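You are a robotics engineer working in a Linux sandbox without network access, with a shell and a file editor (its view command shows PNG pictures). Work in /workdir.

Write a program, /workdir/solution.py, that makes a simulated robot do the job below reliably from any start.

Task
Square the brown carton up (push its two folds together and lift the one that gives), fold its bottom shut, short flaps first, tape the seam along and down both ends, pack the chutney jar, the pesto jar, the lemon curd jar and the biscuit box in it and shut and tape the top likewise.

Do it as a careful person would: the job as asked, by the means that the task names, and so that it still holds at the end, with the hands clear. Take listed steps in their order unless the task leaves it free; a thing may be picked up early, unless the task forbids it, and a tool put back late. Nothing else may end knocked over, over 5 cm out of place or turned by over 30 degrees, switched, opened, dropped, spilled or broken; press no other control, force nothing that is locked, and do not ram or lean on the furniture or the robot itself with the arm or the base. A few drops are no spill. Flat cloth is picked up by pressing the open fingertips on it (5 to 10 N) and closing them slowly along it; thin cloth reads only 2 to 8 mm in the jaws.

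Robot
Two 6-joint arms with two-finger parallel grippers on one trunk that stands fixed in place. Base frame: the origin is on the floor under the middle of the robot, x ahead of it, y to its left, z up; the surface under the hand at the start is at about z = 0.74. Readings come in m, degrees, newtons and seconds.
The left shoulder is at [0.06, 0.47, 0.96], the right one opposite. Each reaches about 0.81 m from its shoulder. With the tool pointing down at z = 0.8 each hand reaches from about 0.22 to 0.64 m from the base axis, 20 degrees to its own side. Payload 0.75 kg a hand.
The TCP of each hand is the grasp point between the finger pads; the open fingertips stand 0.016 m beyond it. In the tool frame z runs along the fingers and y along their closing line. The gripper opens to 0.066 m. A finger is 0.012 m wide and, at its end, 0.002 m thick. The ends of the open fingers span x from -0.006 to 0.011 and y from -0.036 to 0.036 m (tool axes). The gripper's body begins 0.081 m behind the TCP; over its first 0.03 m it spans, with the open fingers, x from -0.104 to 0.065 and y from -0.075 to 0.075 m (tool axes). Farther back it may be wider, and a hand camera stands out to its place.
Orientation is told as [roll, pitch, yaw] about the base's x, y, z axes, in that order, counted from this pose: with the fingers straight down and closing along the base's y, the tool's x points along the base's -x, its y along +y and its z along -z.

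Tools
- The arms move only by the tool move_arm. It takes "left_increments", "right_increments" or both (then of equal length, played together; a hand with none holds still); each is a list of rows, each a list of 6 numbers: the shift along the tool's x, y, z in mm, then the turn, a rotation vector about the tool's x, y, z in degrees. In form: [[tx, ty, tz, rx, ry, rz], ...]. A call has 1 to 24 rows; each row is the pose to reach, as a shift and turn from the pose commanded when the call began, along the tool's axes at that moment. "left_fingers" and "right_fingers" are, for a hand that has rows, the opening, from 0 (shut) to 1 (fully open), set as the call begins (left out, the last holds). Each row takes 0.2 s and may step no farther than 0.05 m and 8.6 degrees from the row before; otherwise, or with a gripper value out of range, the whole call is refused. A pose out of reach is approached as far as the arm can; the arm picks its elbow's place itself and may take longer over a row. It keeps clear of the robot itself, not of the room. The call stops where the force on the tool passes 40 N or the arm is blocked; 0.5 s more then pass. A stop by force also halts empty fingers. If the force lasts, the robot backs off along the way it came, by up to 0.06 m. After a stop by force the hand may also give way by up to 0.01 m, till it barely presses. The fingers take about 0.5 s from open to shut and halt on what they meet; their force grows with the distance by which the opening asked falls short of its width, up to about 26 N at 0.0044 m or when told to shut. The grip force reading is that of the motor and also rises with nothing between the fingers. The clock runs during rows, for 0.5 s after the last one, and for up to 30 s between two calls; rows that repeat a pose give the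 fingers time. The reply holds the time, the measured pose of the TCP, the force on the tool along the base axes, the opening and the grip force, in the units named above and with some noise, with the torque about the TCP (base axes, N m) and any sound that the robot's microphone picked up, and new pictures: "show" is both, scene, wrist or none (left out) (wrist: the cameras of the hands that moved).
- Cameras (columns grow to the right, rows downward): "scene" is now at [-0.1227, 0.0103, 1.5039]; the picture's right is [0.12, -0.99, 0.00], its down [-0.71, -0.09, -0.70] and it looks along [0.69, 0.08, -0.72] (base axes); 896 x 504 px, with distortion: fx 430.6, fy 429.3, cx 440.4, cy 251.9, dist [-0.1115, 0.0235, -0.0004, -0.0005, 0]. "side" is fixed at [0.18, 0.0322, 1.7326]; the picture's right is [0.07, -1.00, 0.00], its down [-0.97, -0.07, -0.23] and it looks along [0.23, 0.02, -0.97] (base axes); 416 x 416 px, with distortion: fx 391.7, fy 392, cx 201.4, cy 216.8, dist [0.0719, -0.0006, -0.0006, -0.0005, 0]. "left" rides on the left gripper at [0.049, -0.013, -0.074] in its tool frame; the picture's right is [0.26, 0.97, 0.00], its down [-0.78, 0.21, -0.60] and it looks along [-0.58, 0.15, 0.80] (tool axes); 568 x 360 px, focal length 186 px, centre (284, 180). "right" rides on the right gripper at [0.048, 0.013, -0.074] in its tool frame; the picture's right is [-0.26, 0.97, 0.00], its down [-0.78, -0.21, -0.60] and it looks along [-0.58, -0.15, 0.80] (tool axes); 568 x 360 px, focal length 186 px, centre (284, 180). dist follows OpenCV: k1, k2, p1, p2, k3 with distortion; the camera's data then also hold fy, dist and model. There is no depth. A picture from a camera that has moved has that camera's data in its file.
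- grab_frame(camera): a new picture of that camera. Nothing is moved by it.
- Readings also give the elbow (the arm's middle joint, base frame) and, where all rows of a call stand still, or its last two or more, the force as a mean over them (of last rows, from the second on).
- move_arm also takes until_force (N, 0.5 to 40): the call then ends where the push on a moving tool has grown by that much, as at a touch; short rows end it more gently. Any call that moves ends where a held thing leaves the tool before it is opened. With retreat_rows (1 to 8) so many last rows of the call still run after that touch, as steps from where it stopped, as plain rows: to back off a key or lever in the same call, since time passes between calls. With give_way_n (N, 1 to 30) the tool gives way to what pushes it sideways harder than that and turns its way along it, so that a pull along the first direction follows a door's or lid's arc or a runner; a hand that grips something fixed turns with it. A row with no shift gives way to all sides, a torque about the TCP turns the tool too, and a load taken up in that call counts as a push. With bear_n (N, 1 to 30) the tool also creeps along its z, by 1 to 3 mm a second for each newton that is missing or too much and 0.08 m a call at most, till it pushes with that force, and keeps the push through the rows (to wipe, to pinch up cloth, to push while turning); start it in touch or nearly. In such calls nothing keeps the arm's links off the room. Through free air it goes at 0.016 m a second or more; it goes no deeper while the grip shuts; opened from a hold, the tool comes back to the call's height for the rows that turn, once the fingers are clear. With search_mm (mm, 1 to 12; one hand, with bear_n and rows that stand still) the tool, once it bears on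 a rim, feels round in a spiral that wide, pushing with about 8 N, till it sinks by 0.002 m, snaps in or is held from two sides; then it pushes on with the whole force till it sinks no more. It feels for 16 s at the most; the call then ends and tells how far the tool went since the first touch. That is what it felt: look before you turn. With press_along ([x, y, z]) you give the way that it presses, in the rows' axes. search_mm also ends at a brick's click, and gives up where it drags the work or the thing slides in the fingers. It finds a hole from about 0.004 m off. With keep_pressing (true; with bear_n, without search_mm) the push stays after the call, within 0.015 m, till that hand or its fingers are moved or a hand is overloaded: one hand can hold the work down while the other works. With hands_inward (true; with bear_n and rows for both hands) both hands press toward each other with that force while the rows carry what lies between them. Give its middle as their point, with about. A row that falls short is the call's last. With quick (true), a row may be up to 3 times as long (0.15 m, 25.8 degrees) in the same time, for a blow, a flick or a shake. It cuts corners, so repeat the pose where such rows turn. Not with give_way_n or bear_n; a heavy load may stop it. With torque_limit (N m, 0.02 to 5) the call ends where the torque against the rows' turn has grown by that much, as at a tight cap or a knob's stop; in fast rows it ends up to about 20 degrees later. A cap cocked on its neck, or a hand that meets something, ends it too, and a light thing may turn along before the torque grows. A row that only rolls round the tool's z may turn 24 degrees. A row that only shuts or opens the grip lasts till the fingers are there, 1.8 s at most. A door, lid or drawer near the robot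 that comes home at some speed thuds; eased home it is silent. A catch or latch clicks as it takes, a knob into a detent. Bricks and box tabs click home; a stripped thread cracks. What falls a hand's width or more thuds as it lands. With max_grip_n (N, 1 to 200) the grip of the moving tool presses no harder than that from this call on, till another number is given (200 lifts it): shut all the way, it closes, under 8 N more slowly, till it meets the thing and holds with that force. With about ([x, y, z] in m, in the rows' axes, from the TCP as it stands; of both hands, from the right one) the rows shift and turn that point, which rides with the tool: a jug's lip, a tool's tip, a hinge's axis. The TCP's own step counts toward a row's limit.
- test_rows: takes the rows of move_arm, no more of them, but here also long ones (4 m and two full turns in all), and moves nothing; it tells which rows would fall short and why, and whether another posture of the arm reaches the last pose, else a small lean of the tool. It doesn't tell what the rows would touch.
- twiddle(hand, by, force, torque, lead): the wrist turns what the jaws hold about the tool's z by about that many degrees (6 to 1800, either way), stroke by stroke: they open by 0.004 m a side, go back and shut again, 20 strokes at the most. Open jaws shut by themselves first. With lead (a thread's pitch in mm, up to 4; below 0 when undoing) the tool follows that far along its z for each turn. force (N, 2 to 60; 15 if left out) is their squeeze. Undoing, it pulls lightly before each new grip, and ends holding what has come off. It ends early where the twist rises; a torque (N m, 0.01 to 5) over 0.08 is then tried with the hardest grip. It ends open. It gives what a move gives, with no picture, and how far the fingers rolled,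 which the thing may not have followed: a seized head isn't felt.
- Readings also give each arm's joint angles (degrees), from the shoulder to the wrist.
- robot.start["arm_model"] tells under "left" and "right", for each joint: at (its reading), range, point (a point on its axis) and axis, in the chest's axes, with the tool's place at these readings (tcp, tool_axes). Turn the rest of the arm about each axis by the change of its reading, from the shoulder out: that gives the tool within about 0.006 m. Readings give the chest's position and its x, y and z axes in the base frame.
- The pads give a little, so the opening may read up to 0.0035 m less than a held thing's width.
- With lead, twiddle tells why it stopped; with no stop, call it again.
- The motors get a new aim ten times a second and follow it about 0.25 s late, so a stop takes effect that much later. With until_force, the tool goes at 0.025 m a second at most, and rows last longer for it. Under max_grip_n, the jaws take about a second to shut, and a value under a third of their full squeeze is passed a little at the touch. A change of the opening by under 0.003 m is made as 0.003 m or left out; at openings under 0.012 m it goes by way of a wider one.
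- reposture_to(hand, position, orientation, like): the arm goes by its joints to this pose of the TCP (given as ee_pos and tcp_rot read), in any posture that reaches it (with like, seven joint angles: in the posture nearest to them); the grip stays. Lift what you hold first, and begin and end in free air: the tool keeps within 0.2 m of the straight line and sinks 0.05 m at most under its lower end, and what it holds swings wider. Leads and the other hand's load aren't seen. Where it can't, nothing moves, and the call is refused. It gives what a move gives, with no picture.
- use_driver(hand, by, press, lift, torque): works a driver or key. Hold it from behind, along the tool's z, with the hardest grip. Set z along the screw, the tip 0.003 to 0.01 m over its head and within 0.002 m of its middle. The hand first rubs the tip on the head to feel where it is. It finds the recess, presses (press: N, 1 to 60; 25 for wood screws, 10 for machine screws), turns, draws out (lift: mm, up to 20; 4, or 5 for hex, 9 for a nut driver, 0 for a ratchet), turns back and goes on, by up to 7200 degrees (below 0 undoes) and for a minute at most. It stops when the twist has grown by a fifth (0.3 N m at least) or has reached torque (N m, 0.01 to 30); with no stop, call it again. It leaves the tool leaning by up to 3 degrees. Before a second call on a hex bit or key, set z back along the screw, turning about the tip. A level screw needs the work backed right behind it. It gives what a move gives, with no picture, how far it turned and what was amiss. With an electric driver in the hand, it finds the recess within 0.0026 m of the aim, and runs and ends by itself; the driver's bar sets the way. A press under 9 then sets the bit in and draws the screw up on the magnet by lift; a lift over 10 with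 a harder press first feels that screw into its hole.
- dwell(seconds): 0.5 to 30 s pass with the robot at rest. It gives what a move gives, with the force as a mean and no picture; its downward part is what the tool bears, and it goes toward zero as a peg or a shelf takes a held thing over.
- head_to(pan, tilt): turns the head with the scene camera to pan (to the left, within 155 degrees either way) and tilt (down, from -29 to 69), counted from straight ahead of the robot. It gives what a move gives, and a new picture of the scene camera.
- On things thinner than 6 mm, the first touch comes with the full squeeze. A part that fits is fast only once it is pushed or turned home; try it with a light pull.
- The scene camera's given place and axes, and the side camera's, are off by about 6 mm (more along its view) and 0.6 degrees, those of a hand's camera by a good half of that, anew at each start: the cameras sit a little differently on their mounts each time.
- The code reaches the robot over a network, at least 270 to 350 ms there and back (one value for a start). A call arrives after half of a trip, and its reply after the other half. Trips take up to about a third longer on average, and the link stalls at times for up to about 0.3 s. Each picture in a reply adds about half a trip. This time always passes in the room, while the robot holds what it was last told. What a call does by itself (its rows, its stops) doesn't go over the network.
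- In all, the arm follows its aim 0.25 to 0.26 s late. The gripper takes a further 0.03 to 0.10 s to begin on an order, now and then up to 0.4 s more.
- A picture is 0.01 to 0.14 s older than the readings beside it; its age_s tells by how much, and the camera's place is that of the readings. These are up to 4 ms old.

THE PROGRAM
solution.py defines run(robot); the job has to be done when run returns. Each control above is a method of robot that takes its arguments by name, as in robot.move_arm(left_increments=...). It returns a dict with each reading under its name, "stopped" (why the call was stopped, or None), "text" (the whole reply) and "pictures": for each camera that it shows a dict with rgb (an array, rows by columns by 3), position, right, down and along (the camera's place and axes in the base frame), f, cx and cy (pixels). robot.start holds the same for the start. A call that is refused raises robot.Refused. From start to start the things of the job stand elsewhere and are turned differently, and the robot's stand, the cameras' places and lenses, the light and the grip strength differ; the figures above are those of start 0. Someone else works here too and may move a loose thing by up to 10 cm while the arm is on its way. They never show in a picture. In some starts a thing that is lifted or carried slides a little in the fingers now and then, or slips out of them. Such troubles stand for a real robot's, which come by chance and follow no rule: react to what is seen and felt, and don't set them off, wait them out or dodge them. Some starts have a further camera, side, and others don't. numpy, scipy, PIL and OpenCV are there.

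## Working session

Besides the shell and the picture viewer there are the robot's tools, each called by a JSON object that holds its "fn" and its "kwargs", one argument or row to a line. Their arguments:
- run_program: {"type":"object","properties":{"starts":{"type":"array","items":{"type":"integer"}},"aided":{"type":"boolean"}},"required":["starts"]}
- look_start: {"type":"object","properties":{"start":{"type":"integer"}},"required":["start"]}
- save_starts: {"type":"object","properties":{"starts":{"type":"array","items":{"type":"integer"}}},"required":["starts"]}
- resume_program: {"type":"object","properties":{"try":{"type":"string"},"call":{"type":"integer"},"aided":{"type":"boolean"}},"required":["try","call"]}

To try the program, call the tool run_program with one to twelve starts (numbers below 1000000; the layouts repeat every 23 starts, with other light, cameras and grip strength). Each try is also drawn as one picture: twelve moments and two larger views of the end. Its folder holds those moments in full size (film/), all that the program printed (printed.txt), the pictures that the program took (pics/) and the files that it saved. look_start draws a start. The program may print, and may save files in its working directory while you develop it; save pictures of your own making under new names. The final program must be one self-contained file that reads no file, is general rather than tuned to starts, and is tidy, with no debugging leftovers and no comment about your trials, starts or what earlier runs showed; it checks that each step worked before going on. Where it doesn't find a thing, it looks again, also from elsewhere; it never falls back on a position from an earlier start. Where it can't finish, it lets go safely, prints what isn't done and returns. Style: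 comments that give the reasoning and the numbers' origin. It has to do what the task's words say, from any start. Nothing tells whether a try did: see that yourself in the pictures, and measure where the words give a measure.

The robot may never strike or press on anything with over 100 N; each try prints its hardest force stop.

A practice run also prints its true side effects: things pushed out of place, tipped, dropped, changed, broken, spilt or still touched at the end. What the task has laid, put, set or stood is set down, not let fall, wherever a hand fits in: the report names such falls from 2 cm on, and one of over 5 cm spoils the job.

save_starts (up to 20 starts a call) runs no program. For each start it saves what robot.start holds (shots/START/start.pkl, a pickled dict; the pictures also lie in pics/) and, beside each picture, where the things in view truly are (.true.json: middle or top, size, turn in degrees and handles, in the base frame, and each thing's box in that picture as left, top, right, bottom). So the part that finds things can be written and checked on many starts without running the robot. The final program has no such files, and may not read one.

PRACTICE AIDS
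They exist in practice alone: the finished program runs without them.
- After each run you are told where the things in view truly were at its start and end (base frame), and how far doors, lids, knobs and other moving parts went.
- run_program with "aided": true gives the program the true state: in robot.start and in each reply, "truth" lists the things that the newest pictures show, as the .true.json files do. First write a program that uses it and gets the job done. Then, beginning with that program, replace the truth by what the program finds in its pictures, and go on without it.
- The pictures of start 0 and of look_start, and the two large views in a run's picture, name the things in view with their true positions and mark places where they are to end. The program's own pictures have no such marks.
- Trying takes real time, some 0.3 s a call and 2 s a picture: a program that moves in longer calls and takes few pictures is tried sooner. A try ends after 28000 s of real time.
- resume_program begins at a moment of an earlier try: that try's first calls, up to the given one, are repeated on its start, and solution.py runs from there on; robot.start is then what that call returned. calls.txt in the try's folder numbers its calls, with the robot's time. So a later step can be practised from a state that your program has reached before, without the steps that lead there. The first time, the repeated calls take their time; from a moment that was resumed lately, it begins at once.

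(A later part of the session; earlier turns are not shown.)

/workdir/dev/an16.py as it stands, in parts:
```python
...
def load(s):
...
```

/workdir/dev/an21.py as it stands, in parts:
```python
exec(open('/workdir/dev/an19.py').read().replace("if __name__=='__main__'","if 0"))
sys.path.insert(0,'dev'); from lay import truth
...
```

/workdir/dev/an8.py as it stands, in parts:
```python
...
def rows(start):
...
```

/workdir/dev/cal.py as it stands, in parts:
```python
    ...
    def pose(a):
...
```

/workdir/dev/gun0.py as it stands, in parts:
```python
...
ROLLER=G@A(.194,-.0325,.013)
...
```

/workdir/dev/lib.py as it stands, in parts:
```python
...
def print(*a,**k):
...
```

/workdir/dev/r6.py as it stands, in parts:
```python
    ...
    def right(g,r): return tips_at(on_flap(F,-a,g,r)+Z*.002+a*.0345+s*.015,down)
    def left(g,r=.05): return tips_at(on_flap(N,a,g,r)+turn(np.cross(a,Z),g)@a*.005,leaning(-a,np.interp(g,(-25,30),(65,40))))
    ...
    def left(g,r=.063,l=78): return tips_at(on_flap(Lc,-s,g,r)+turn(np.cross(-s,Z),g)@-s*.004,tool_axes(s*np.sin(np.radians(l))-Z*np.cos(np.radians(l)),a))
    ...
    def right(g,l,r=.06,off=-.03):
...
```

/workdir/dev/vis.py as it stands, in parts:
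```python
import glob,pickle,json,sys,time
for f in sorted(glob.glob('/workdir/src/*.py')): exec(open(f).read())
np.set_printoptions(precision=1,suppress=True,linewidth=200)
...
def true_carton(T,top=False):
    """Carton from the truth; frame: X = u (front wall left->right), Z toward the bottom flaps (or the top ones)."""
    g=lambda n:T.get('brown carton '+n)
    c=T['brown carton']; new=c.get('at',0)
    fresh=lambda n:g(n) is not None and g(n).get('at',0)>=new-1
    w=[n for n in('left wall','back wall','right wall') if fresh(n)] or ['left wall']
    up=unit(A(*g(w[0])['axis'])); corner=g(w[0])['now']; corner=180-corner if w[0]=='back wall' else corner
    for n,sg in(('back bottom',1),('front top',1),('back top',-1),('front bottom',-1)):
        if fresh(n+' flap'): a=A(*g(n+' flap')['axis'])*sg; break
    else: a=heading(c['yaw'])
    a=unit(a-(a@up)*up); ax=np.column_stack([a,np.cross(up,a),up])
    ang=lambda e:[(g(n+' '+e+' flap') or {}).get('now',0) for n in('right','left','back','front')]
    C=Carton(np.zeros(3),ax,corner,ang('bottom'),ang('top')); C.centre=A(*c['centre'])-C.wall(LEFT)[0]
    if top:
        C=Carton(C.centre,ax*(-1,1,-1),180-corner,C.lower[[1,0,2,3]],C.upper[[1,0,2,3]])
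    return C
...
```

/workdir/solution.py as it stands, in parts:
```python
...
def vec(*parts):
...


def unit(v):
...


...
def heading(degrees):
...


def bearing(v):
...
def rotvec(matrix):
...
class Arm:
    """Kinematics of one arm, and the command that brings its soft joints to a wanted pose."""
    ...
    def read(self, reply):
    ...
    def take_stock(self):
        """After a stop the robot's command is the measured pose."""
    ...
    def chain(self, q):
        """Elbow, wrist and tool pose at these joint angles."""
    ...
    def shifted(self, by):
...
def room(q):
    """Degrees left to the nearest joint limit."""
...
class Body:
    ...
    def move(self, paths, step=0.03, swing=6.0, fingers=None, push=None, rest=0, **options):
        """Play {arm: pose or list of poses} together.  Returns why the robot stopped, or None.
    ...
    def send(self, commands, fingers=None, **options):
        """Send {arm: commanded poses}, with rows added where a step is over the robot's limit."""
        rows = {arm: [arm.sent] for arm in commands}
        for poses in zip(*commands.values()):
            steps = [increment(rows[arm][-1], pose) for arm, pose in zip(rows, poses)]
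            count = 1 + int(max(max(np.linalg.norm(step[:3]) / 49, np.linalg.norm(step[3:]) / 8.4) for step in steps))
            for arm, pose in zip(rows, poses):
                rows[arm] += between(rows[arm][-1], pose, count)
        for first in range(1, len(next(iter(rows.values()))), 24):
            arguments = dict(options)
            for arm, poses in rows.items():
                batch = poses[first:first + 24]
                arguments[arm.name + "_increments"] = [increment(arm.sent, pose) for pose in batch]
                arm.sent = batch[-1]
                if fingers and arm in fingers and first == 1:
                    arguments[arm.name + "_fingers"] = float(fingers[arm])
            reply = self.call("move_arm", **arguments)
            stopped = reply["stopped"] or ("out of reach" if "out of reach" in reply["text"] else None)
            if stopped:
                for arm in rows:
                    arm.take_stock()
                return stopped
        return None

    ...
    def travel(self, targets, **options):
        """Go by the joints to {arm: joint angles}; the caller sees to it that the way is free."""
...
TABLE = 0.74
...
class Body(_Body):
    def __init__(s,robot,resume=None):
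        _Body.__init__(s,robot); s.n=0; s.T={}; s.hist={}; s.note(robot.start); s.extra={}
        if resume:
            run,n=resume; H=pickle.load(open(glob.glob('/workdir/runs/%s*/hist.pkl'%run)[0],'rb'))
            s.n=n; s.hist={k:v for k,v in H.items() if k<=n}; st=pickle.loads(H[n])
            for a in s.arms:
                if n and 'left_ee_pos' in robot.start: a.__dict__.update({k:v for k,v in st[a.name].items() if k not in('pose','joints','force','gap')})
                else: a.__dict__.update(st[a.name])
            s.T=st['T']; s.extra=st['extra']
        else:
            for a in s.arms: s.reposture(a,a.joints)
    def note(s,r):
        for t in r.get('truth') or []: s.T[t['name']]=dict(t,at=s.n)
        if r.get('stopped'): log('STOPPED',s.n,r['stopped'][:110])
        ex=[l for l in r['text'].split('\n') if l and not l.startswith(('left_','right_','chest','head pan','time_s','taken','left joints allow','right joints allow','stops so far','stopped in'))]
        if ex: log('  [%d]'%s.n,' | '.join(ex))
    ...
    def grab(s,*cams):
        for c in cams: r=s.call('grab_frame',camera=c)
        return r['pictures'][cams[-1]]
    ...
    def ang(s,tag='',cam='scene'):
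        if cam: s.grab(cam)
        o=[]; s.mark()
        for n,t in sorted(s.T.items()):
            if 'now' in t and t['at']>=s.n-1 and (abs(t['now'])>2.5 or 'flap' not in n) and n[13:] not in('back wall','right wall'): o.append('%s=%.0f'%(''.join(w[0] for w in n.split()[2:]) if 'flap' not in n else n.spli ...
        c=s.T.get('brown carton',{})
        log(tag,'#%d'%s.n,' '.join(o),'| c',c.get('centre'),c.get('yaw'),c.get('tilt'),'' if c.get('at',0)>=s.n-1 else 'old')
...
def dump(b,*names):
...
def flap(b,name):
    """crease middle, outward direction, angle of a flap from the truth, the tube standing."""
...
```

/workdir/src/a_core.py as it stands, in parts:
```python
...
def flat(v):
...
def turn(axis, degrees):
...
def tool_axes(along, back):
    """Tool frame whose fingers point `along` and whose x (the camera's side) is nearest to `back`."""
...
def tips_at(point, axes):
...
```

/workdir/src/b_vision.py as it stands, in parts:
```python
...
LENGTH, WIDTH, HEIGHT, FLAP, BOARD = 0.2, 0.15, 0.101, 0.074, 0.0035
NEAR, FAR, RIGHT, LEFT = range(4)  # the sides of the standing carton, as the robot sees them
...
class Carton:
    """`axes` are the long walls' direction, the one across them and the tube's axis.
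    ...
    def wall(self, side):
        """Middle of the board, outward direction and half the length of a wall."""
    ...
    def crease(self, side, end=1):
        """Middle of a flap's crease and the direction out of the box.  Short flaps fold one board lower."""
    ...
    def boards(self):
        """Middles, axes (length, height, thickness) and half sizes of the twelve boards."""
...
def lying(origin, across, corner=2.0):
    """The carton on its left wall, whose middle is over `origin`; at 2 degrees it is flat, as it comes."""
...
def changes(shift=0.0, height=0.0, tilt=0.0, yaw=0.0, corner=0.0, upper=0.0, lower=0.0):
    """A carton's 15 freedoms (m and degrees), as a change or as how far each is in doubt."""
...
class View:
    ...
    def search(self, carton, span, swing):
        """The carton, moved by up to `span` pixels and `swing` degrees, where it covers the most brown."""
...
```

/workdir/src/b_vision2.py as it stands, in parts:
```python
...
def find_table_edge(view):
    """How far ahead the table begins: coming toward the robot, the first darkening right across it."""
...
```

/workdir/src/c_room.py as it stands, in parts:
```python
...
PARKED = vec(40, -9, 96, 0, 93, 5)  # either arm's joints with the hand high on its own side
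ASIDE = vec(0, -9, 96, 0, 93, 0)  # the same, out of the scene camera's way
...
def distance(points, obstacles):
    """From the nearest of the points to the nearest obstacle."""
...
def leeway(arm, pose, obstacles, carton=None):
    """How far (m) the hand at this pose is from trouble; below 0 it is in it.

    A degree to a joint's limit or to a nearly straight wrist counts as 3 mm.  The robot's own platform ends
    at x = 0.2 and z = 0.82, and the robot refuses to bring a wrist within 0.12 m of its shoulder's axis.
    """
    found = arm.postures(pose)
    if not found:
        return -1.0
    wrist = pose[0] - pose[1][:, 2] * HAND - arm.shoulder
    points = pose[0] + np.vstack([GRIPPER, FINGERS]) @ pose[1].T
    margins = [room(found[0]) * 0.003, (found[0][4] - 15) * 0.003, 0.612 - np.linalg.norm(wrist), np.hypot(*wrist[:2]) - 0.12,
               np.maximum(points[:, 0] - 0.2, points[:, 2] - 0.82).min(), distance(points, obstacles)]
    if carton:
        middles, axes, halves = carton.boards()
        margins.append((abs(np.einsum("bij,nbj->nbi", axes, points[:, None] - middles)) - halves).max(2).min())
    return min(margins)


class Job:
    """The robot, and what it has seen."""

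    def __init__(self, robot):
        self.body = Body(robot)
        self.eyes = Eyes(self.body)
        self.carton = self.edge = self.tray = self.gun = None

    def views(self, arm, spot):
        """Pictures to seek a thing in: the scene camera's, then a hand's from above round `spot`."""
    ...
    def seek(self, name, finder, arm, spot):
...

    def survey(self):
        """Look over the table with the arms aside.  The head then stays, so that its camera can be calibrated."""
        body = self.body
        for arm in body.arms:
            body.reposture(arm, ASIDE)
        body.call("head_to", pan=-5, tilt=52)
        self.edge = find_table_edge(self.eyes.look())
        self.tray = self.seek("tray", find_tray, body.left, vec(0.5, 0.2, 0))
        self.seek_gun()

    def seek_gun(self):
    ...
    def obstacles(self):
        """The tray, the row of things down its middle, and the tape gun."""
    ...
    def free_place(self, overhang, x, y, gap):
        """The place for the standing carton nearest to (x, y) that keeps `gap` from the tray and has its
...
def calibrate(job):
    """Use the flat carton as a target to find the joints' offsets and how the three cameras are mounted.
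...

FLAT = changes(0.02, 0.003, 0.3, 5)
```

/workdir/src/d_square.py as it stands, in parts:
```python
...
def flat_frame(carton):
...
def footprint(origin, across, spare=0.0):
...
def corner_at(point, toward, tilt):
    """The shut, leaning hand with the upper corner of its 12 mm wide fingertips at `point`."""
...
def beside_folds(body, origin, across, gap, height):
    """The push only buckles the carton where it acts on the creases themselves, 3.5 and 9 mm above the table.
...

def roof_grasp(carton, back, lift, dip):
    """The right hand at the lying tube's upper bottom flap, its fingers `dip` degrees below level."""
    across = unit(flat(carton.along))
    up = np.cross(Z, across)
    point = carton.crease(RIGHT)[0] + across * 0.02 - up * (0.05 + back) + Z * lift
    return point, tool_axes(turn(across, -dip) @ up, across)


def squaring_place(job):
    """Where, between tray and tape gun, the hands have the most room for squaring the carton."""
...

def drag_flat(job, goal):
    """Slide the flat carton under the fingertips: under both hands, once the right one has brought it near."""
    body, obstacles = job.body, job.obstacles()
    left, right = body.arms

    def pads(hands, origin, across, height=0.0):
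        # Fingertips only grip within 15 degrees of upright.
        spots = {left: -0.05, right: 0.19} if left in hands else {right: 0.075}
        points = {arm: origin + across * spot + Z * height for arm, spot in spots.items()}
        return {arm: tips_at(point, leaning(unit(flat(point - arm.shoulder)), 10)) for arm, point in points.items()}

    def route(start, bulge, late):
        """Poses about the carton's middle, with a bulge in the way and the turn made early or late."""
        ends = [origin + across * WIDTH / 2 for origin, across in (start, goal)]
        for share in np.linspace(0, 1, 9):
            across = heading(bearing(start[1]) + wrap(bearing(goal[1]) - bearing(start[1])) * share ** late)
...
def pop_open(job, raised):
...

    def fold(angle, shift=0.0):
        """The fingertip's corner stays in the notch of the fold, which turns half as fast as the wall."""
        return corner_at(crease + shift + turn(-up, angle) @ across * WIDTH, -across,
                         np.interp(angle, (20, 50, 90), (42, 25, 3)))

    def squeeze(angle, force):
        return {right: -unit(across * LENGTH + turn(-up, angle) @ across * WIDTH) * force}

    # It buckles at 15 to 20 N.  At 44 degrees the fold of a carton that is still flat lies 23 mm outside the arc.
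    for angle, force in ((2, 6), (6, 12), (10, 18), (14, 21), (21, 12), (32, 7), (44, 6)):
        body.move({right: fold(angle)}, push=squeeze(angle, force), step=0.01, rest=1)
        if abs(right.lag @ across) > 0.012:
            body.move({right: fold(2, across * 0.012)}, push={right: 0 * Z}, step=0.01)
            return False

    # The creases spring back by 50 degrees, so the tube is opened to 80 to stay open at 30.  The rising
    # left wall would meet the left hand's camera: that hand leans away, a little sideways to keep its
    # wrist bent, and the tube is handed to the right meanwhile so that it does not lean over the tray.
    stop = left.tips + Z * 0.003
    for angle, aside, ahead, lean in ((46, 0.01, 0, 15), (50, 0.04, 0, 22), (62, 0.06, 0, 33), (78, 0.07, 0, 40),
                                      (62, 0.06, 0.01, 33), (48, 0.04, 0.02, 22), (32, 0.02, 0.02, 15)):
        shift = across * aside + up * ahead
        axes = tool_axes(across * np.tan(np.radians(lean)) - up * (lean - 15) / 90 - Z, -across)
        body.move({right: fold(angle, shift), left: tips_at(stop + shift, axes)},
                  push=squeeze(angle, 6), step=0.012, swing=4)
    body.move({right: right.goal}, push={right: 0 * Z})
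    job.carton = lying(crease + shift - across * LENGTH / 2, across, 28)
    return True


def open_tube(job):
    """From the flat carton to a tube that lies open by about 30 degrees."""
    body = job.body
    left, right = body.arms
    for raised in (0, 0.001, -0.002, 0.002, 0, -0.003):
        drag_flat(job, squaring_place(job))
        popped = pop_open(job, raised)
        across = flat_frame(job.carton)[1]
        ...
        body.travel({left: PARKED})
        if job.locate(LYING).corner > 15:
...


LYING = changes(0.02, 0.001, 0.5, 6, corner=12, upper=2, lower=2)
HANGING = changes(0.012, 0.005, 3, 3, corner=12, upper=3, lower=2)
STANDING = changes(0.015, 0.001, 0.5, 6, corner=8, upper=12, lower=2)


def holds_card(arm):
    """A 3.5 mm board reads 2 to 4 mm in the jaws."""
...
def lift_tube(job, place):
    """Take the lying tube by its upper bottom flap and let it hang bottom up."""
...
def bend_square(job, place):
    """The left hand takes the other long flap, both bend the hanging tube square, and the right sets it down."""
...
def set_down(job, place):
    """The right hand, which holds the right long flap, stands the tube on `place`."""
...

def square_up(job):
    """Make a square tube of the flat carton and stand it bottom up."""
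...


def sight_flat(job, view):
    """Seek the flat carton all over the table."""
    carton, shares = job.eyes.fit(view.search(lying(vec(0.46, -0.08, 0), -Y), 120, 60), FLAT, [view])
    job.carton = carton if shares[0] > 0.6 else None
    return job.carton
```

```bash
cd /workdir && cp dev/hooks.py old/hooks_ctx4.py && cp dev/dry.py old/dry_ctx4.py && cp dev/gun0.py old/gun0.py && cat > dev/hooks.py <<'EOF'

# ======================= development hooks =======================
import builtins,pickle,os,glob,sys,traceback,time as _time
np.set_printoptions(precision=4, suppress=True, linewidth=200)
_log=open('log.txt','a') if os.path.exists('.link') else None
def log(*a):
    builtins.print(*a,file=_log,flush=True) if _log else builtins.print(*a)
A=vec
def ii(v,k=1): return '('+' '.join('%.0f'%(x*k) for x in v)+')'
def true_carton(T,top=False):
    g=lambda n:T.get('brown carton '+n)
    c=T['brown carton']; new=c.get('at',0)
    fresh=lambda n:g(n) is not None and g(n).get('at',0)>=new-3
    w=[n for n in('left wall','back wall','right wall') if fresh(n)] or ['left wall']
    up=unit(A(*g(w[0])['axis'])); corner=g(w[0])['now']; corner=180-corner if w[0]=='back wall' else corner
    for n,sg in(('back bottom',1),('front top',1),('back top',-1),('front bottom',-1)):
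        if fresh(n+' flap'): a=A(*g(n+' flap')['axis'])*sg; break
    else: a=heading(c['yaw'])
    a=unit(a-(a@up)*up); ax=np.column_stack([a,np.cross(up,a),up])
    ang=lambda e:[(g(n+' '+e+' flap') or {}).get('now',0) for n in('right','left','back','front')]
    C=Carton(np.zeros(3),ax,corner,ang('bottom'),ang('top')); C.centre=A(*c['centre'])-C.wall(LEFT)[0]
    if top or (top is None and up[2]<-.5):
        C=Carton(C.centre,ax*(-1,1,-1),180-corner,C.lower[[1,0,2,3]],C.upper[[1,0,2,3]])
    return C
def cstr(C): return '%s yaw %.0f tilt %.0f c%.0f u%s'%(ii(C.centre,1000),bearing(C.along),np.degrees(np.arccos(min(1,abs(C.up[2])))),C.corner,ii(C.upper))+(' l'+ii(C.lower) if np.abs(C.lower).max()>4 and np.abs(C.lower-90).max()>4 else '')
_Body=Body
class Body(_Body):
    def __init__(s,robot):
        _Body.__init__(s,robot); s.n=0; s.T={}; s.time=0; s.note(robot.start)
    def note(s,r):
        for t in r.get('truth') or []: s.T[t['name']]=dict(t,at=s.n)
        s.time=r.get('time_s',s.time)
        if r.get('stopped'): log('STOPPED',s.n,r['stopped'][:110],where())
        ex=[l for l in r['text'].split('\n') if l and not l.startswith(('left_','right_','chest','head pan','time_s','taken','left joints allow','right joints allow','stops so far','stopped in'))]
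        if ex: log('  [%d]'%s.n,' | '.join(ex)[:200])
    def call(s,name,**k):
        r=_Body.call(s,name,**k); s.n+=1; s.note(r)
        if name=='move_arm': _trace.write('%d %s %s\n'%(s.n,where(),' '.join('%s%s lag%s F%s g%.1f q5 %.0f'%(a.name[0],ii(a.pose[0]+a.pose[1]@a.nose,1000),ii(a.lag,1000),ii(a.force),a.gap*1000,a.joints[4]) for a in s.arms if a.name+'_increments' in k))); _trace.flush()
        return r
_trace=open('trace.txt' if _log else os.devnull,'a')
def where():
    f=sys._getframe(2)
    while f and f.f_code.co_name in('call','send','move','place','settle','grip','travel','feel','note','locate','look','fit','reposture','peek'): f=f.f_back
    return '%s:%d'%(f.f_code.co_name,f.f_lineno) if f else ''
_Eyes=Eyes
class Eyes(_Eyes):
    def look(s,camera='scene'):
        v=_Eyes.look(s,camera); v.n=s.body.n; return v
    def fit(s,carton,doubt,views,*a,**k):
        before=pickle.dumps((carton.__dict__,doubt,[(v.n,v.camera,v.joints) for v in views],s.errors,a,k))
        r=_Eyes.fit(s,carton,doubt,views,*a,**k); s.shares=r[1]; s.fits=getattr(s,'fits',0)+1
        with open('fits.pkl' if _log else os.devnull,'ab') as f: pickle.dump((s.body.n,before,s.body.T),f)
        return r
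_Job=Job
class Job(_Job):
    def __init__(s,robot):
        _Job.__init__(s,robot); s.hist={}
    def locate(s,*a,**k):
        s.eyes.fits=0
        try: C=_Job.locate(s,*a,**k)
        except Failed: s.compare(None); raise
        s.compare(C); return C
    def compare(s,C):
        b=s.body; o='#%d %s sh%s%s'%(b.n,where(),ii(s.eyes.shares,100),' x%d'%s.eyes.fits if s.eyes.fits>1 else '')
        if 'brown carton' in b.T:
            t=true_carton(b.T,None); o+=' T '+cstr(t)
            if C: o+=' | d%s r%s c%.0f u%s'%(ii(C.centre-t.centre,1000),ii(rotvec(C.axes@t.axes.T)),C.corner-t.corner,ii(C.upper-t.upper))
        elif C: o+=' E '+cstr(C)
        log(o)
    def peek(s,tag=''):
        """the truth alone"""
        b=s.body
        if b.T: b.call('grab_frame',camera='scene'); log('#%d %s %s T %s'%(b.n,where(),tag,cstr(true_carton(b.T,None))))
    def mark(s,tag):
        b=s.body; own={k:(v.__dict__ if isinstance(v,_Carton) else v) for k,v in s.__dict__.items() if k not in('body','eyes','hist')}
        s.hist[tag]=pickle.dumps(dict(n=b.n,T=b.T,own=own,errors=s.eyes.errors,left=b.left.__dict__,right=b.right.__dict__))
        if _log: pickle.dump(s.hist,open('hist.pkl','wb'))
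        log('== %s call %d t %.0f'%(tag,b.n,b.time))
    def restore(s,run,tag):
        b=s.body; s.hist=pickle.load(open(glob.glob('/workdir/runs/%s/hist.pkl'%run)[0],'rb')); st=pickle.loads(s.hist[tag])
        b.n=st['n']; b.T=st['T']; s.eyes.errors=st['errors']; s.__dict__.update(st['own'])
        if s.carton: s.carton=Carton(*[s.carton[k] for k in('centre','axes','corner','upper','lower')])
        for a in b.arms: a.__dict__.update(st[a.name])
_Carton=Carton
def dev(robot,steps,resume=None):
    """resume=(run, name of the step to begin with)"""
    job=Job(robot); names=[s.__name__ for s in steps]; names=[n+"'"*names[:i].count(n) for i,n in enumerate(names)]
    if resume: job.restore(*resume)
    try:
        for name,step in list(zip(names,steps))[names.index(resume[1]) if resume else 0:]:
            job.mark(name); step(job)
        job.mark('end'); job.peek('end')
    except Exception as e:
        log('FAILED',job.body.n,repr(e),*['%s:%d'%(f.name,f.lineno) for f in traceback.extract_tb(e.__traceback__)[1:]]); job.peek('failed')
    return job
EOF
cat > mk.sh <<'EOF'
#!/bin/bash
cd /workdir; cat src/*.py dev/hooks.py "$@" > solution.py; python3 -m py_compile solution.py
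EOF
cat > L <<'EOF'
#!/bin/bash
# L [run-prefix] [grep pattern]
r=${1:-$(ls /workdir/runs | sort | tail -1 | cut -c1-3)}
for d in /workdir/runs/$r*/; do echo "---- $(basename $d)"; grep -E -- "${2:-.}" $d/log.txt | tail -${N:-200} | cut -c1-${W:-190}; done; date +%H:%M
EOF
python3 - <<'EOF'
import re
p='/workdir/src/c_room.py'; s=open(p).read()
s=s.replace('''    def survey(self):
        """Look over the table with the arms aside.  The head then stays, so that its camera can be calibrated."""
        body = self.body
        for arm in body.arms:
            body.reposture(arm, ASIDE)
        body.call("head_to", pan=-5, tilt=52)
        self.edge = find_table_edge(self.eyes.look())
        self.tray = self.seek("tray", find_tray, body.left, vec(0.5, 0.2, 0))
        self.seek_gun()
''','''    def survey(self):
        """Look over the table with the arms aside."""
        self.body.travel(dict.fromkeys(self.body.arms, ASIDE))
        self.edge = find_table_edge(self.eyes.look())
        self.tray = self.seek("tray", find_tray, self.body.left, vec(0.5, 0.2, 0))
        self.seek_gun()
''')
s=s.replace('''

FLAT = changes(0.02, 0.003, 0.3, 5)
''','')
s=s.replace('''class Job:
''','''# How far the carton's freedoms are in doubt when it is looked for, in each of its states.
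FLAT = changes(0.02, 0.003, 0.3, 5)
LYING = changes(0.02, 0.001, 0.5, 6, corner=12, upper=2, lower=2)
HANGING = changes(0.012, 0.005, 3, 3, corner=12, upper=3, lower=2)
STANDING = changes(0.015, 0.001, 0.5, 6, corner=8, upper=12, lower=2)


class Job:
''')
open(p,'w').write(s)
p='/workdir/src/d_square.py'; s=open(p).read()
s=s.replace('''LYING = changes(0.02, 0.001, 0.5, 6, corner=12, upper=2, lower=2)
HANGING = changes(0.012, 0.005, 3, 3, corner=12, upper=3, lower=2)
STANDING = changes(0.015, 0.001, 0.5, 6, corner=8, upper=12, lower=2)


''','')
s=s[:s.index('def square_up(job):')]+'''def sight_flat(job, view):
    """Seek the flat carton all over the table."""
    carton, shares = job.eyes.fit(view.search(lying(vec(0.46, -0.08, 0), -Y), 120, 60), FLAT, [view])
    job.carton = carton if shares[0] > 0.6 else None
    return job.carton


def get_ready(job):
    """Find the things, bring the flat carton between the hands and calibrate on it."""
    body = job.body
    for arm in body.arms:
        body.reposture(arm, ASIDE)
    body.call("head_to", pan=-5, tilt=52)  # the head then stays, so that its camera's calibration holds
    job.survey()
    job.seek("carton", lambda view: sight_flat(job, view), body.right, vec(0.45, -0.15, 0))
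    drag_flat(job, squaring_place(job))
    calibrate(job)
    job.survey()


def square_up(job):
    """Make a square tube of the opened carton and stand it bottom up."""
    place = job.free_place(0.08, 0.355, -0.07, 0.03)
    bending = vec(0.345, min(place[1], -0.07), TABLE)
    lift_tube(job, bending)
    bend_square(job, bending)
    set_down(job, place)
'''
s=s.replace('''    left, right = body.arms
    for raised in (0, 0.001, -0.002, 0.002, 0, -0.003):
        drag_flat(job, squaring_place(job))
''','''    left, right = body.arms
    place = squaring_place(job)
    for raised in (0, 0.001, -0.002, 0.002, 0, -0.003):
        drag_flat(job, place)
''')
open(p,'w').write(s)
EOF
cat > dev/dry.py <<'EOF'
"""dry.py LAYOUT step,step,... : play steps offline with perfect tracking and perfect guesses"""
import glob,os,sys
for f in sorted(glob.glob('/workdir/src/*.py')): exec(compile(open(f).read(),f,'exec'))
exec(open('/workdir/dev/hooks.py').read())
from scipy.spatial import cKDTree
np.set_printoptions(precision=3,suppress=True,linewidth=200)
def jp(q): return ' '.join('%4.0f'%x for x in q) if q is not None else 'none'
def _box(x,y,z,d=.012):
    g=[np.linspace(a,b,int(abs(b-a)/d)+2) for a,b in(x,y,z)]; P=np.stack(np.meshgrid(*g,indexing='ij'),-1).reshape(-1,3)
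    return P[np.any([np.isclose(P[:,i],e) for i,r in enumerate((x,y,z)) for e in r],0)]
def handpts(arm): return np.vstack([_box((-.023,.023),(-.075,.075),(-.111,-.081)),_box((-.104,-.04),(-.022,.022),(-.13,-.085)),_box((.037,.065),(.013*arm.sign-.013,.013*arm.sign+.013),(-.088,-.06)),_box((-.035,.035),(-.035,.035),(-.22,-.111))])
def fingerpts(g):
    P=[]
    for z in np.linspace(.016,-.081,12):
        t=(.016-z)/.075; w=.002+.03*min(t*1.2,1); x=.006+.014*min(t,1)
        P+=[(i,sg*(g/2+j),z) for sg in(1,-1) for i in(-x,0,x) for j in np.linspace(0,w,4)]
    return np.array(P)
def gunpts():
    P=[(e,n,z) for e in np.linspace(-.153,-.033,12) for n in(-.03,-.006) for z in(-.012,.012)]
    P+=[(.04+.051*np.cos(t),.0115+.051*np.sin(t),z) for t in np.linspace(0,6.28,24) for z in(-.025,0,.025)]
    return (np.array(P)-(.141,-.0505,0))@GUN_AXES.T+ROLLER
def boxd(P,B):
    m,ax,h=B; d=np.abs(np.einsum('bij,nbj->nbi',ax,P[:,None]-m))-h
    return (np.linalg.norm(np.maximum(d,0),axis=2)+np.minimum(d.max(2),0)).min()
VERBOSE=False
class FakeBody(_Body):
    def __init__(s,job):
        s.job=job; s.left,s.right=s.arms=Arm('left'),Arm('right'); s.T={}; s.n=0; s.time=0; s.tr={a:[] for a in s.arms}; s.open={a:.066 for a in s.arms}; s.HP={a:handpts(a) for a in s.arms}
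        for a in s.arms:
            a.joints=a.told_joints=PARKED; a.told=a.pose=a.chain(a.joints)[2]; a.gap=.0035; a.force=np.zeros(3); a.take_stock()
            def aim(pose,fade=True,a=a,f=Arm.aim):
                q0=a.goal_joints; r=f(a,pose,fade); s.tr[a].append((a.goal_joints,np.abs(a.goal_joints-q0).max())); return r
            a.aim=aim
    def reposture(s,a,q): a.joints=a.told_joints=q; a.told=a.pose=a.chain(q)[2]; a.take_stock()
    def send(s,rows,fingers=None,**o):
        for a,f in (fingers or {}).items(): s.open[a]=.066*f
        n=max(len(s.tr[a]) for a in s.arms); cl={a:{} for a in s.arms}; hh=9; s.time+=n*.2+1; s.n+=1; j=s.job; ob=j.obstacles(); B=j.carton.boards()
        for i in range(n):
            PP=[]
            for a in s.arms:
                p,R=a.chain(s.tr[a][min(i,len(s.tr[a])-1)][0] if s.tr[a] else a.goal_joints)[2]
                P=p+s.HP[a]@R.T; gun=a.nose[0]>.05
                if gun: P=np.vstack([P,p+gunpts()@R.T])
                PP.append(np.vstack([P,p+fingerpts(s.open[a])@R.T]))
                if s.tr[a]:
                    for k,v in dict(box=boxd(P[::2],B),plat=np.maximum(P[:,0]-.2,P[:,2]-.825).min(),obst=distance(P[::2],ob),table=P[:,2].min()-.74).items(): cl[a][k]=min(v,cl[a].get(k,9))
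            hh=min(hh,cKDTree(PP[0]).query(PP[1])[0].min())
        for a in rows:
            a.pose=a.goal; a.joints=a.told_joints=a.goal_joints; a.sent=rows[a][-1]; t=s.tr[a]; s.tr[a]=[]
            if not t: continue
            w=min(room(q) for q,_ in t),min(abs(q[4]) for q,_ in t),max(d for _,d in t),min(np.hypot(*(a.chain(q)[1]-a.shoulder)[:2]) for q,_ in t)
            bad=w[0]<6 or w[1]<20 or w[2]>17 or w[3]<.135 or hh<.012 or min(cl[a].values())<.008
            if (bad or VERBOSE) and len(t)>1: print(where(),a.name[0],jp(a.joints),ii(a.tips,1000),'room %.0f q5 %.0f step %.0f rad %.2f'%w,'hh %.3f'%hh if hh<.03 else '',*['%s %.3f'%kv for kv in cl[a].items() if kv[1]<.02])
    def call(s,*a,**k): return dict(text='',stopped=None)
    def feel(s,ways,reach,*a,**k): s.move({a:a.shifted(w*reach*.4) for a,w in ways.items()}); return list(ways)
class FakeJob(_Job):
    def __init__(s,layout):
        s.body=FakeBody(s); s.eyes=None
        s.edge,s.tray,s.gun,fl,s.sq=pickle.load(open('/workdir/v/layouts.pkl','rb'))[layout]; s.carton=lying(*fl)
    def locate(s,doubt,*hands,guess=None,**k): s.carton=guess or s.carton; return s.carton
    def survey(s): pass
    def peek(s,*a): pass
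    def mark(s,*a): pass
def play(job,*steps):
    for st in steps:
        try: st(job); print('== %s done t %.0f'%(st.__name__,job.body.time))
        except Failed as e: print('FAILED',e,*['%s:%d'%(f.name,f.lineno) for f in traceback.extract_tb(e.__traceback__)[1:]]); return
EOF
cat > dev/t1.py <<'EOF'
exec(open('/workdir/dev/dry.py').read())
for l in map(int,sys.argv[1:]):
    print('######',l); j=FakeJob(l); play(j,open_tube,square_up)
EOF
time python3 dev/t1.py 0 16 21 2>&1 | cut -c1-170
```

```text
###### 0
== open_tube done t 62
lift_tube:209 r   52    9  136  -89   23   29 (364 -215 833) room 42 q5 22 step 21 rad 0.28 
lift_tube:220 r   46    2  103   -0   76  -22 (310 -213 969) room 40 q5 25 step 21 rad 0.27 
bend_square:249 l   60   47   32   -3  109   67 (332 20 969) room 17 q5 55 step 10 rad 0.44 hh 0.002
bend_square:249 r   50   13   87    5   75   41 (329 -126 969) room 48 q5 75 step 1 rad 0.42 hh 0.002
bend_square:252 l   58   38   37   -3  111   65 (332 50 1019) room 15 q5 109 step 5 rad 0.52 hh 0.009
== square_up done t 121
###### 16
pop_open:118 r    7   53   69   39   80 -128 (514 -282 774) room 17 q5 80 step 3 rad 0.53  obst 0.008
pop_open:153 l   53   41   98   58   16  -56 (350 2 738) room 29 q5 16 step 14 rad 0.44  obst 0.002
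pop_open:153 l   52   43  100   94   17  -90 (355 -7 738) room 27 q5 16 step 13 rad 0.43  obst -0.010 table 0.016
pop_open:153 l   52   42   98   58   17  -57 (359 7 738) room 27 q5 16 step 9 rad 0.43  obst -0.009 table 0.019
pop_open:153 l   53   41   94   16   25  -19 (357 29 738) room 29 q5 18 step 13 rad 0.44  obst -0.003
== open_tube done t 134
lift_tube:209 r   41    5  142 -138   10   56 (368 -240 833) room 36 q5 6 step 61 rad 0.25 
lift_tube:210 r   41   29  145 -168   60   89 (402 -220 809) room 7 q5 17 step 16 rad 0.23 
lift_tube:220 r   46    2  103    0   76  -22 (310 -213 969) room 8 q5 7 step 64 rad 0.23 
bend_square:249 l   60   47   32   -3  109   67 (332 20 969) room 17 q5 55 step 10 rad 0.44 hh 0.002
bend_square:249 r   50   13   87    5   75   41 (329 -126 969) room 48 q5 75 step 1 rad 0.42 hh 0.002
bend_square:252 l   58   38   37   -3  111   65 (332 50 1019) room 15 q5 109 step 5 rad 0.52 hh 0.009
== square_up done t 193
###### 21
drag_flat:99 l   50   67   34    0   69    0 (464 -16 750) room 3 q5 57 step 5 rad 0.56 
pop_open:140 r    5   33  124   78   41 -146 (413 -302 742) room 29 q5 41 step 0 rad 0.33  obst 0.006 table 0.015
pop_open:153 l   41   64   45   23   65  -67 (469 14 738) room 6 q5 61 step 3 rad 0.57 
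FAILED the left arm cannot reach [0.469 0.002 0.752] open_tube:167 pop_open:153 move:268 aim:32 aim:177
real	0m19.005s
user	0m17.093s
sys	0m1.983s
```

```bash
cd /workdir && cat > dev/plan.py <<'EOF'
exec(open('/workdir/dev/dry.py').read())
def planpic(l,extra=()):
    j=FakeJob(l); S=500; im=np.full((int(.62*S),int(1.05*S),3),255,np.uint8)
    px=lambda p:(int((.4-p[1])*S),int((.76-p[0])*S))
    for o in j.obstacles(): cv2.circle(im,px(o),max(1,int(o[2]*S)),(0,160,0) if o[1]>-.2 else (0,0,220),1)
    cv2.line(im,px((j.edge,.4)),px((j.edge,-.7)),(0,0,0)); cv2.line(im,px((.2,.4)),px((.2,-.7)),(160,160,160))
    for fr,c in((flat_frame(j.carton),(200,200,200)),(j.sq,(30,100,180)),*extra): cv2.polylines(im,[np.array([px(p) for p in footprint(*fr)])],True,c)
    cv2.putText(im,str(l),(5,20),0,.7,(0,0,0)); return im
if __name__=='__main__':
    ims=[planpic(int(l)) for l in sys.argv[1:]]; cv2.imwrite('v/m.png',np.vstack([np.hstack(ims[i:i+3]) for i in range(0,len(ims),3)]))
EOF
python3 dev/plan.py 16 20 21 22 3 6
```

```text
(no output)
```

View /workdir/v/m.png

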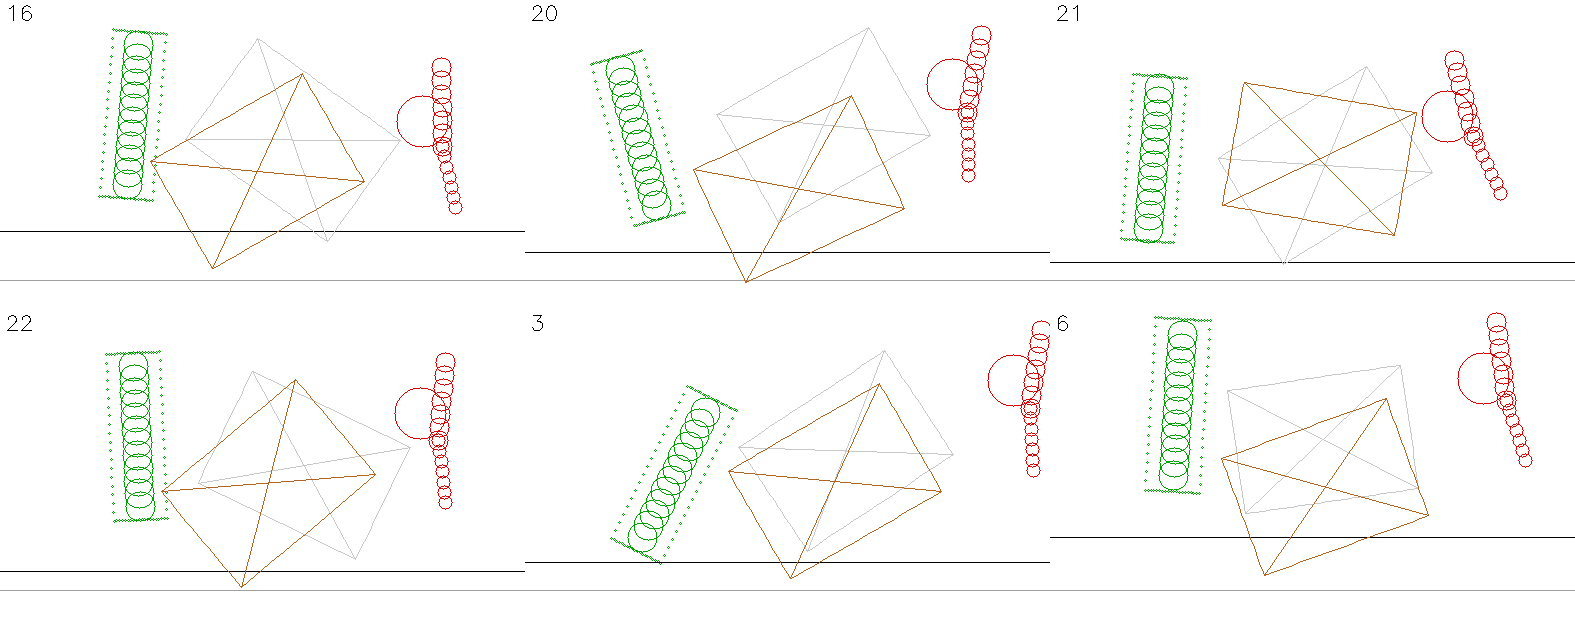

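```bash
cd /workdir && python3 - <<'EOF'
p='/workdir/src/d_square.py'; s=open(p).read()
a=s.index('def roof_grasp'); b=s.index('def drag_flat')
s=s[:a]+'''def in_fold(crease, across, angle):
    """The right hand with its fingertip's corner in the notch of the fold, which turns half as fast as the
    wall that rises from `crease`; and the way from there to the other fold.
    """
    wall = turn(np.cross(across, Z), angle) @ across * WIDTH
    return corner_at(crease + wall, -across, np.interp(angle, (20, 50, 90), (42, 25, 3))), -unit(across * LENGTH + wall)


def opening(stop, crease, across):
    """Left pose, right pose, way to push and the tube, stage by stage; the left fingertips begin at `stop`.

    The creases spring back by 50 degrees, so the tube is opened to 80 to stay open at 30.  The rising left
    wall would meet the left hand's camera: that hand leans away, a little sideways to keep its wrist bent.
    Meanwhile the tube is handed to the right, so that it does not lean over the tray, and turned to where
    the right wrist stays bent when it takes the flap.
    """
    for angle, aside, ahead, lean, share in ((46, 0.01, 0, 15, 0), (50, 0.04, 0, 22, 0.5), (62, 0.06, 0, 33, 1), (78, 0.07, 0, 40, 1),
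                                             (62, 0.06, 0.01, 33, 1), (48, 0.04, 0.02, 22, 1), (32, 0.03, 0.025, 15, 1)):
        swing = turn(Z, min(0, -72 - bearing(across)) * share)
        way, tips = swing @ across, stop + across * aside + np.cross(Z, across) * ahead
        axes = tool_axes(way * np.tan(np.radians(lean)) + np.cross(way, Z) * (lean - 15) / 90 - Z, -way)
        there = tips + swing @ (crease - stop)
        yield tips_at(tips, axes), *in_fold(there, way, angle), lying(there - way * LENGTH / 2, way, 28)


def roof_grasp(carton, back, lift, dip):
    """The right hand at the lying tube's upper bottom flap, its fingers `dip` degrees below level."""
    across = unit(flat(carton.along))
    up = np.cross(Z, across)
    point = carton.crease(RIGHT)[0] + across * 0.02 - up * (0.05 + back) + Z * lift
    return point, tool_axes(turn(across, -dip) @ up, across)


def squaring_place(job):
    """Where, between tray and tape gun, the hands have the most room for squaring the carton."""
    body, obstacles = job.body, job.obstacles()

    def margins(origin, across):
        outline = footprint(origin, across)
        yield min(distance(outline, obstacles), 0.64 - outline[:, 0].max(), origin[0] - across[0] * 0.12 - job.edge)
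        for arm, pose in beside_folds(body, origin, across, 0.018, 0).items():
            yield leeway(arm, pose, obstacles)
        stages = list(opening(origin - across * LENGTH / 2, origin + across * LENGTH / 2, across))
        yield leeway(body.right, roof_grasp(stages[-1][3], 0, 0, 24), obstacles)
        for pose, *_ in stages[3::3]:
            yield leeway(body.left, pose, obstacles) + 0.005

    best = -1, None
    for x, y, yaw in itertools.product(np.arange(0.35, 0.47, 0.015), np.arange(-0.2, 0.04, 0.015), range(-105, -44, 5)):
        place, cost, merit = (vec(x, y, TABLE), heading(yaw)), 0.05 * np.hypot(x - 0.39, y + 0.1) + 0.0001 * abs(yaw + 70), 1
        for margin in margins(*place):
            merit = min(merit, min(margin, 0.03) - cost)
            if merit < best[0]:
                break
        else:
            best = merit, place
    return best[1]


'''+s[b:]
a=s.index('    def fold(angle, shift=0.0):'); b=s.index('def open_tube')
s=s[:a].rstrip()+'''
    # It buckles at 15 to 20 N.  At 44 degrees the fold of a carton that is still flat lies 23 mm outside the arc.
    for angle, force in ((2, 6), (6, 12), (10, 18), (14, 21), (21, 12), (32, 7), (44, 6)):
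        pose, way = in_fold(crease, across, angle)
        body.move({right: pose}, push={right: way * force}, step=0.01, rest=1)
        if abs(right.lag @ across) > 0.012:
            body.move({right: in_fold(crease + across * 0.012, across, 2)[0]}, push={right: 0 * Z}, step=0.01)
            return False
    for stop, pose, way, job.carton in opening(left.tips + Z * 0.003, crease, across):
        body.move({left: stop, right: pose}, push={right: way * 6}, step=0.012, swing=4)
    body.move({}, push={right: 0 * Z})
    return True


'''+s[b:]
open(p,'w').write(s)
EOF
cat > dev/an23.py <<'EOF'
exec(open('/workdir/dev/dry.py').read())
out=pickle.load(open('v/layouts.pkl','rb'))
for s in range(23):
    j=FakeJob(s); B=j.body; t=_time.time(); o,u=squaring_place(j); ob=j.obstacles(); out[s]=(*out[s][:4],(o,u))
    st=list(opening(o-u*.1,o+u*.1,u))
    print(s,o[:2],round(bearing(u)),'foot %.3f'%distance(footprint(o,u),ob),np.array([leeway(a,p,ob) for a,p in (*beside_folds(B,o,u,.018,0).items(),(B.right,roof_grasp(st[-1][3],0,0,24)),(B.left,st[3][0]),(B.left,st[6][0]))]),'%.1f'%(_time.time()-t))
pickle.dump(out,open('v/layouts.pkl','wb'))
EOF
python3 dev/an23.py; python3 dev/t1.py 16 21 22 2>&1 | grep -v bend_sq | cut -c1-170
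```

```text
0 [ 0.425 -0.035] -75 foot 0.068 [0.029 0.031 0.035 0.045 0.048] 2.8
1 [ 0.395 -0.08 ] -60 foot 0.014 [0.041 0.012 0.025 0.036 0.047] 2.3
2 [ 0.38  -0.065] -55 foot 0.020 [0.016 0.017 0.01  0.019 0.022] 2.4
3 [ 0.38 -0.14] -70 foot 0.023 [0.034 0.047 0.022 0.035 0.029] 1.6
4 [ 0.38  -0.065] -60 foot 0.042 [0.025 0.023 0.017 0.037 0.044] 2.3
5 [ 0.38 -0.02] -60 foot 0.030 [0.026 0.014 0.017 0.024 0.038] 2.0
6 [ 0.38 -0.08] -70 foot 0.038 [0.029 0.023 0.023 0.037 0.044] 2.0
7 [ 0.395 -0.08 ] -60 foot 0.012 [0.041 0.012 0.025 0.029 0.039] 2.0
8 [ 0.38  -0.065] -60 foot 0.040 [0.016 0.017 0.017 0.025 0.032] 2.4
9 [ 0.38 -0.11] -60 foot 0.023 [0.016 0.02  0.017 0.019 0.023] 1.7
10 [ 0.38 -0.14] -60 foot 0.015 [0.016 0.04  0.017 0.019 0.022] 1.5
11 [ 0.38 -0.14] -55 foot 0.009 [0.02  0.022 0.01  0.03  0.035] 1.6
12 [ 0.395 -0.08 ] -70 foot 0.084 [0.034 0.028 0.026 0.044 0.057] 2.3
13 [ 0.38 -0.08] -60 foot 0.040 [0.013 0.017 0.017 0.019 0.025] 2.1
14 [ 0.38 -0.08] -55 foot 0.015 [0.02  0.016 0.01  0.029 0.04 ] 2.2
15 [ 0.38  -0.065] -60 foot 0.013 [0.016 0.013 0.017 0.019 0.025] 2.2
16 [ 0.38 -0.05] -55 foot 0.003 [0.018 0.008 0.01  0.008 0.015] 2.1
17 [ 0.395 -0.065] -60 foot 0.019 [0.031 0.012 0.025 0.037 0.044] 2.6
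18 [ 0.425 -0.11 ] -75 foot 0.036 [0.037 0.036 0.035 0.028 0.024] 2.2
19 [ 0.365 -0.065] -70 foot 0.015 [0.02  0.015 0.014 0.031 0.042] 2.2
20 [ 0.365 -0.08 ] -70 foot 0.050 [0.003 0.013 0.014 0.019 0.022] 2.6
21 [ 0.425 -0.065] -95 foot 0.018 [0.015 0.008 0.    0.016 0.025] 2.8
22 [ 0.395 -0.08 ] -55 foot 0.002 [ 0.002 -0.001  0.018  0.008  0.009] 2.1
###### 16
pop_open:170 l   51   43   95   56   25  -66 (346 -1 738) room 27 q5 23 step 12 rad 0.45  obst 0.004
pop_open:170 l   49   45   95   78   27  -86 (351 -9 738) room 25 q5 25 step 7 rad 0.45  obst 0.001 table 0.016
pop_open:170 l   50   43   94   56   25  -67 (354 5 738) room 26 q5 25 step 7 rad 0.45  obst -0.002 table 0.020
pop_open:170 l   52   41   93   24   29  -38 (351 27 738) room 28 q5 25 step 9 rad 0.45  obst 0.005
== open_tube done t 117
lift_tube:224 r   57    1  149  -97   24   40 (310 -246 833) room 29 q5 22 step 23 rad 0.22 
lift_tube:225 r   60   28  151 -137   65   89 (347 -234 809) room 27 q5 28 step 15 rad 0.20  plat -0.011
lift_tube:235 r   46    2  103    0   76  -22 (310 -213 969) room 27 q5 25 step 22 rad 0.20  plat 0.002
== square_up done t 176
###### 21
pop_open:165 r    4   33  124   73   44 -146 (404 -305 742) room 29 q5 44 step 0 rad 0.33  obst 0.006 table 0.015
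== open_tube done t 66
lift_tube:225 r   70   31  136  -98   63   75 (350 -228 809) room 39 q5 43 step 8 rad 0.28  plat -0.010
lift_tube:235 r   46    2  103    0   76  -22 (310 -213 969) room 42 q5 47 step 10 rad 0.28  plat 0.003
== square_up done t 124
###### 22
FAILED the flat carton does not follow the hands open_tube:181 drag_flat:137
```

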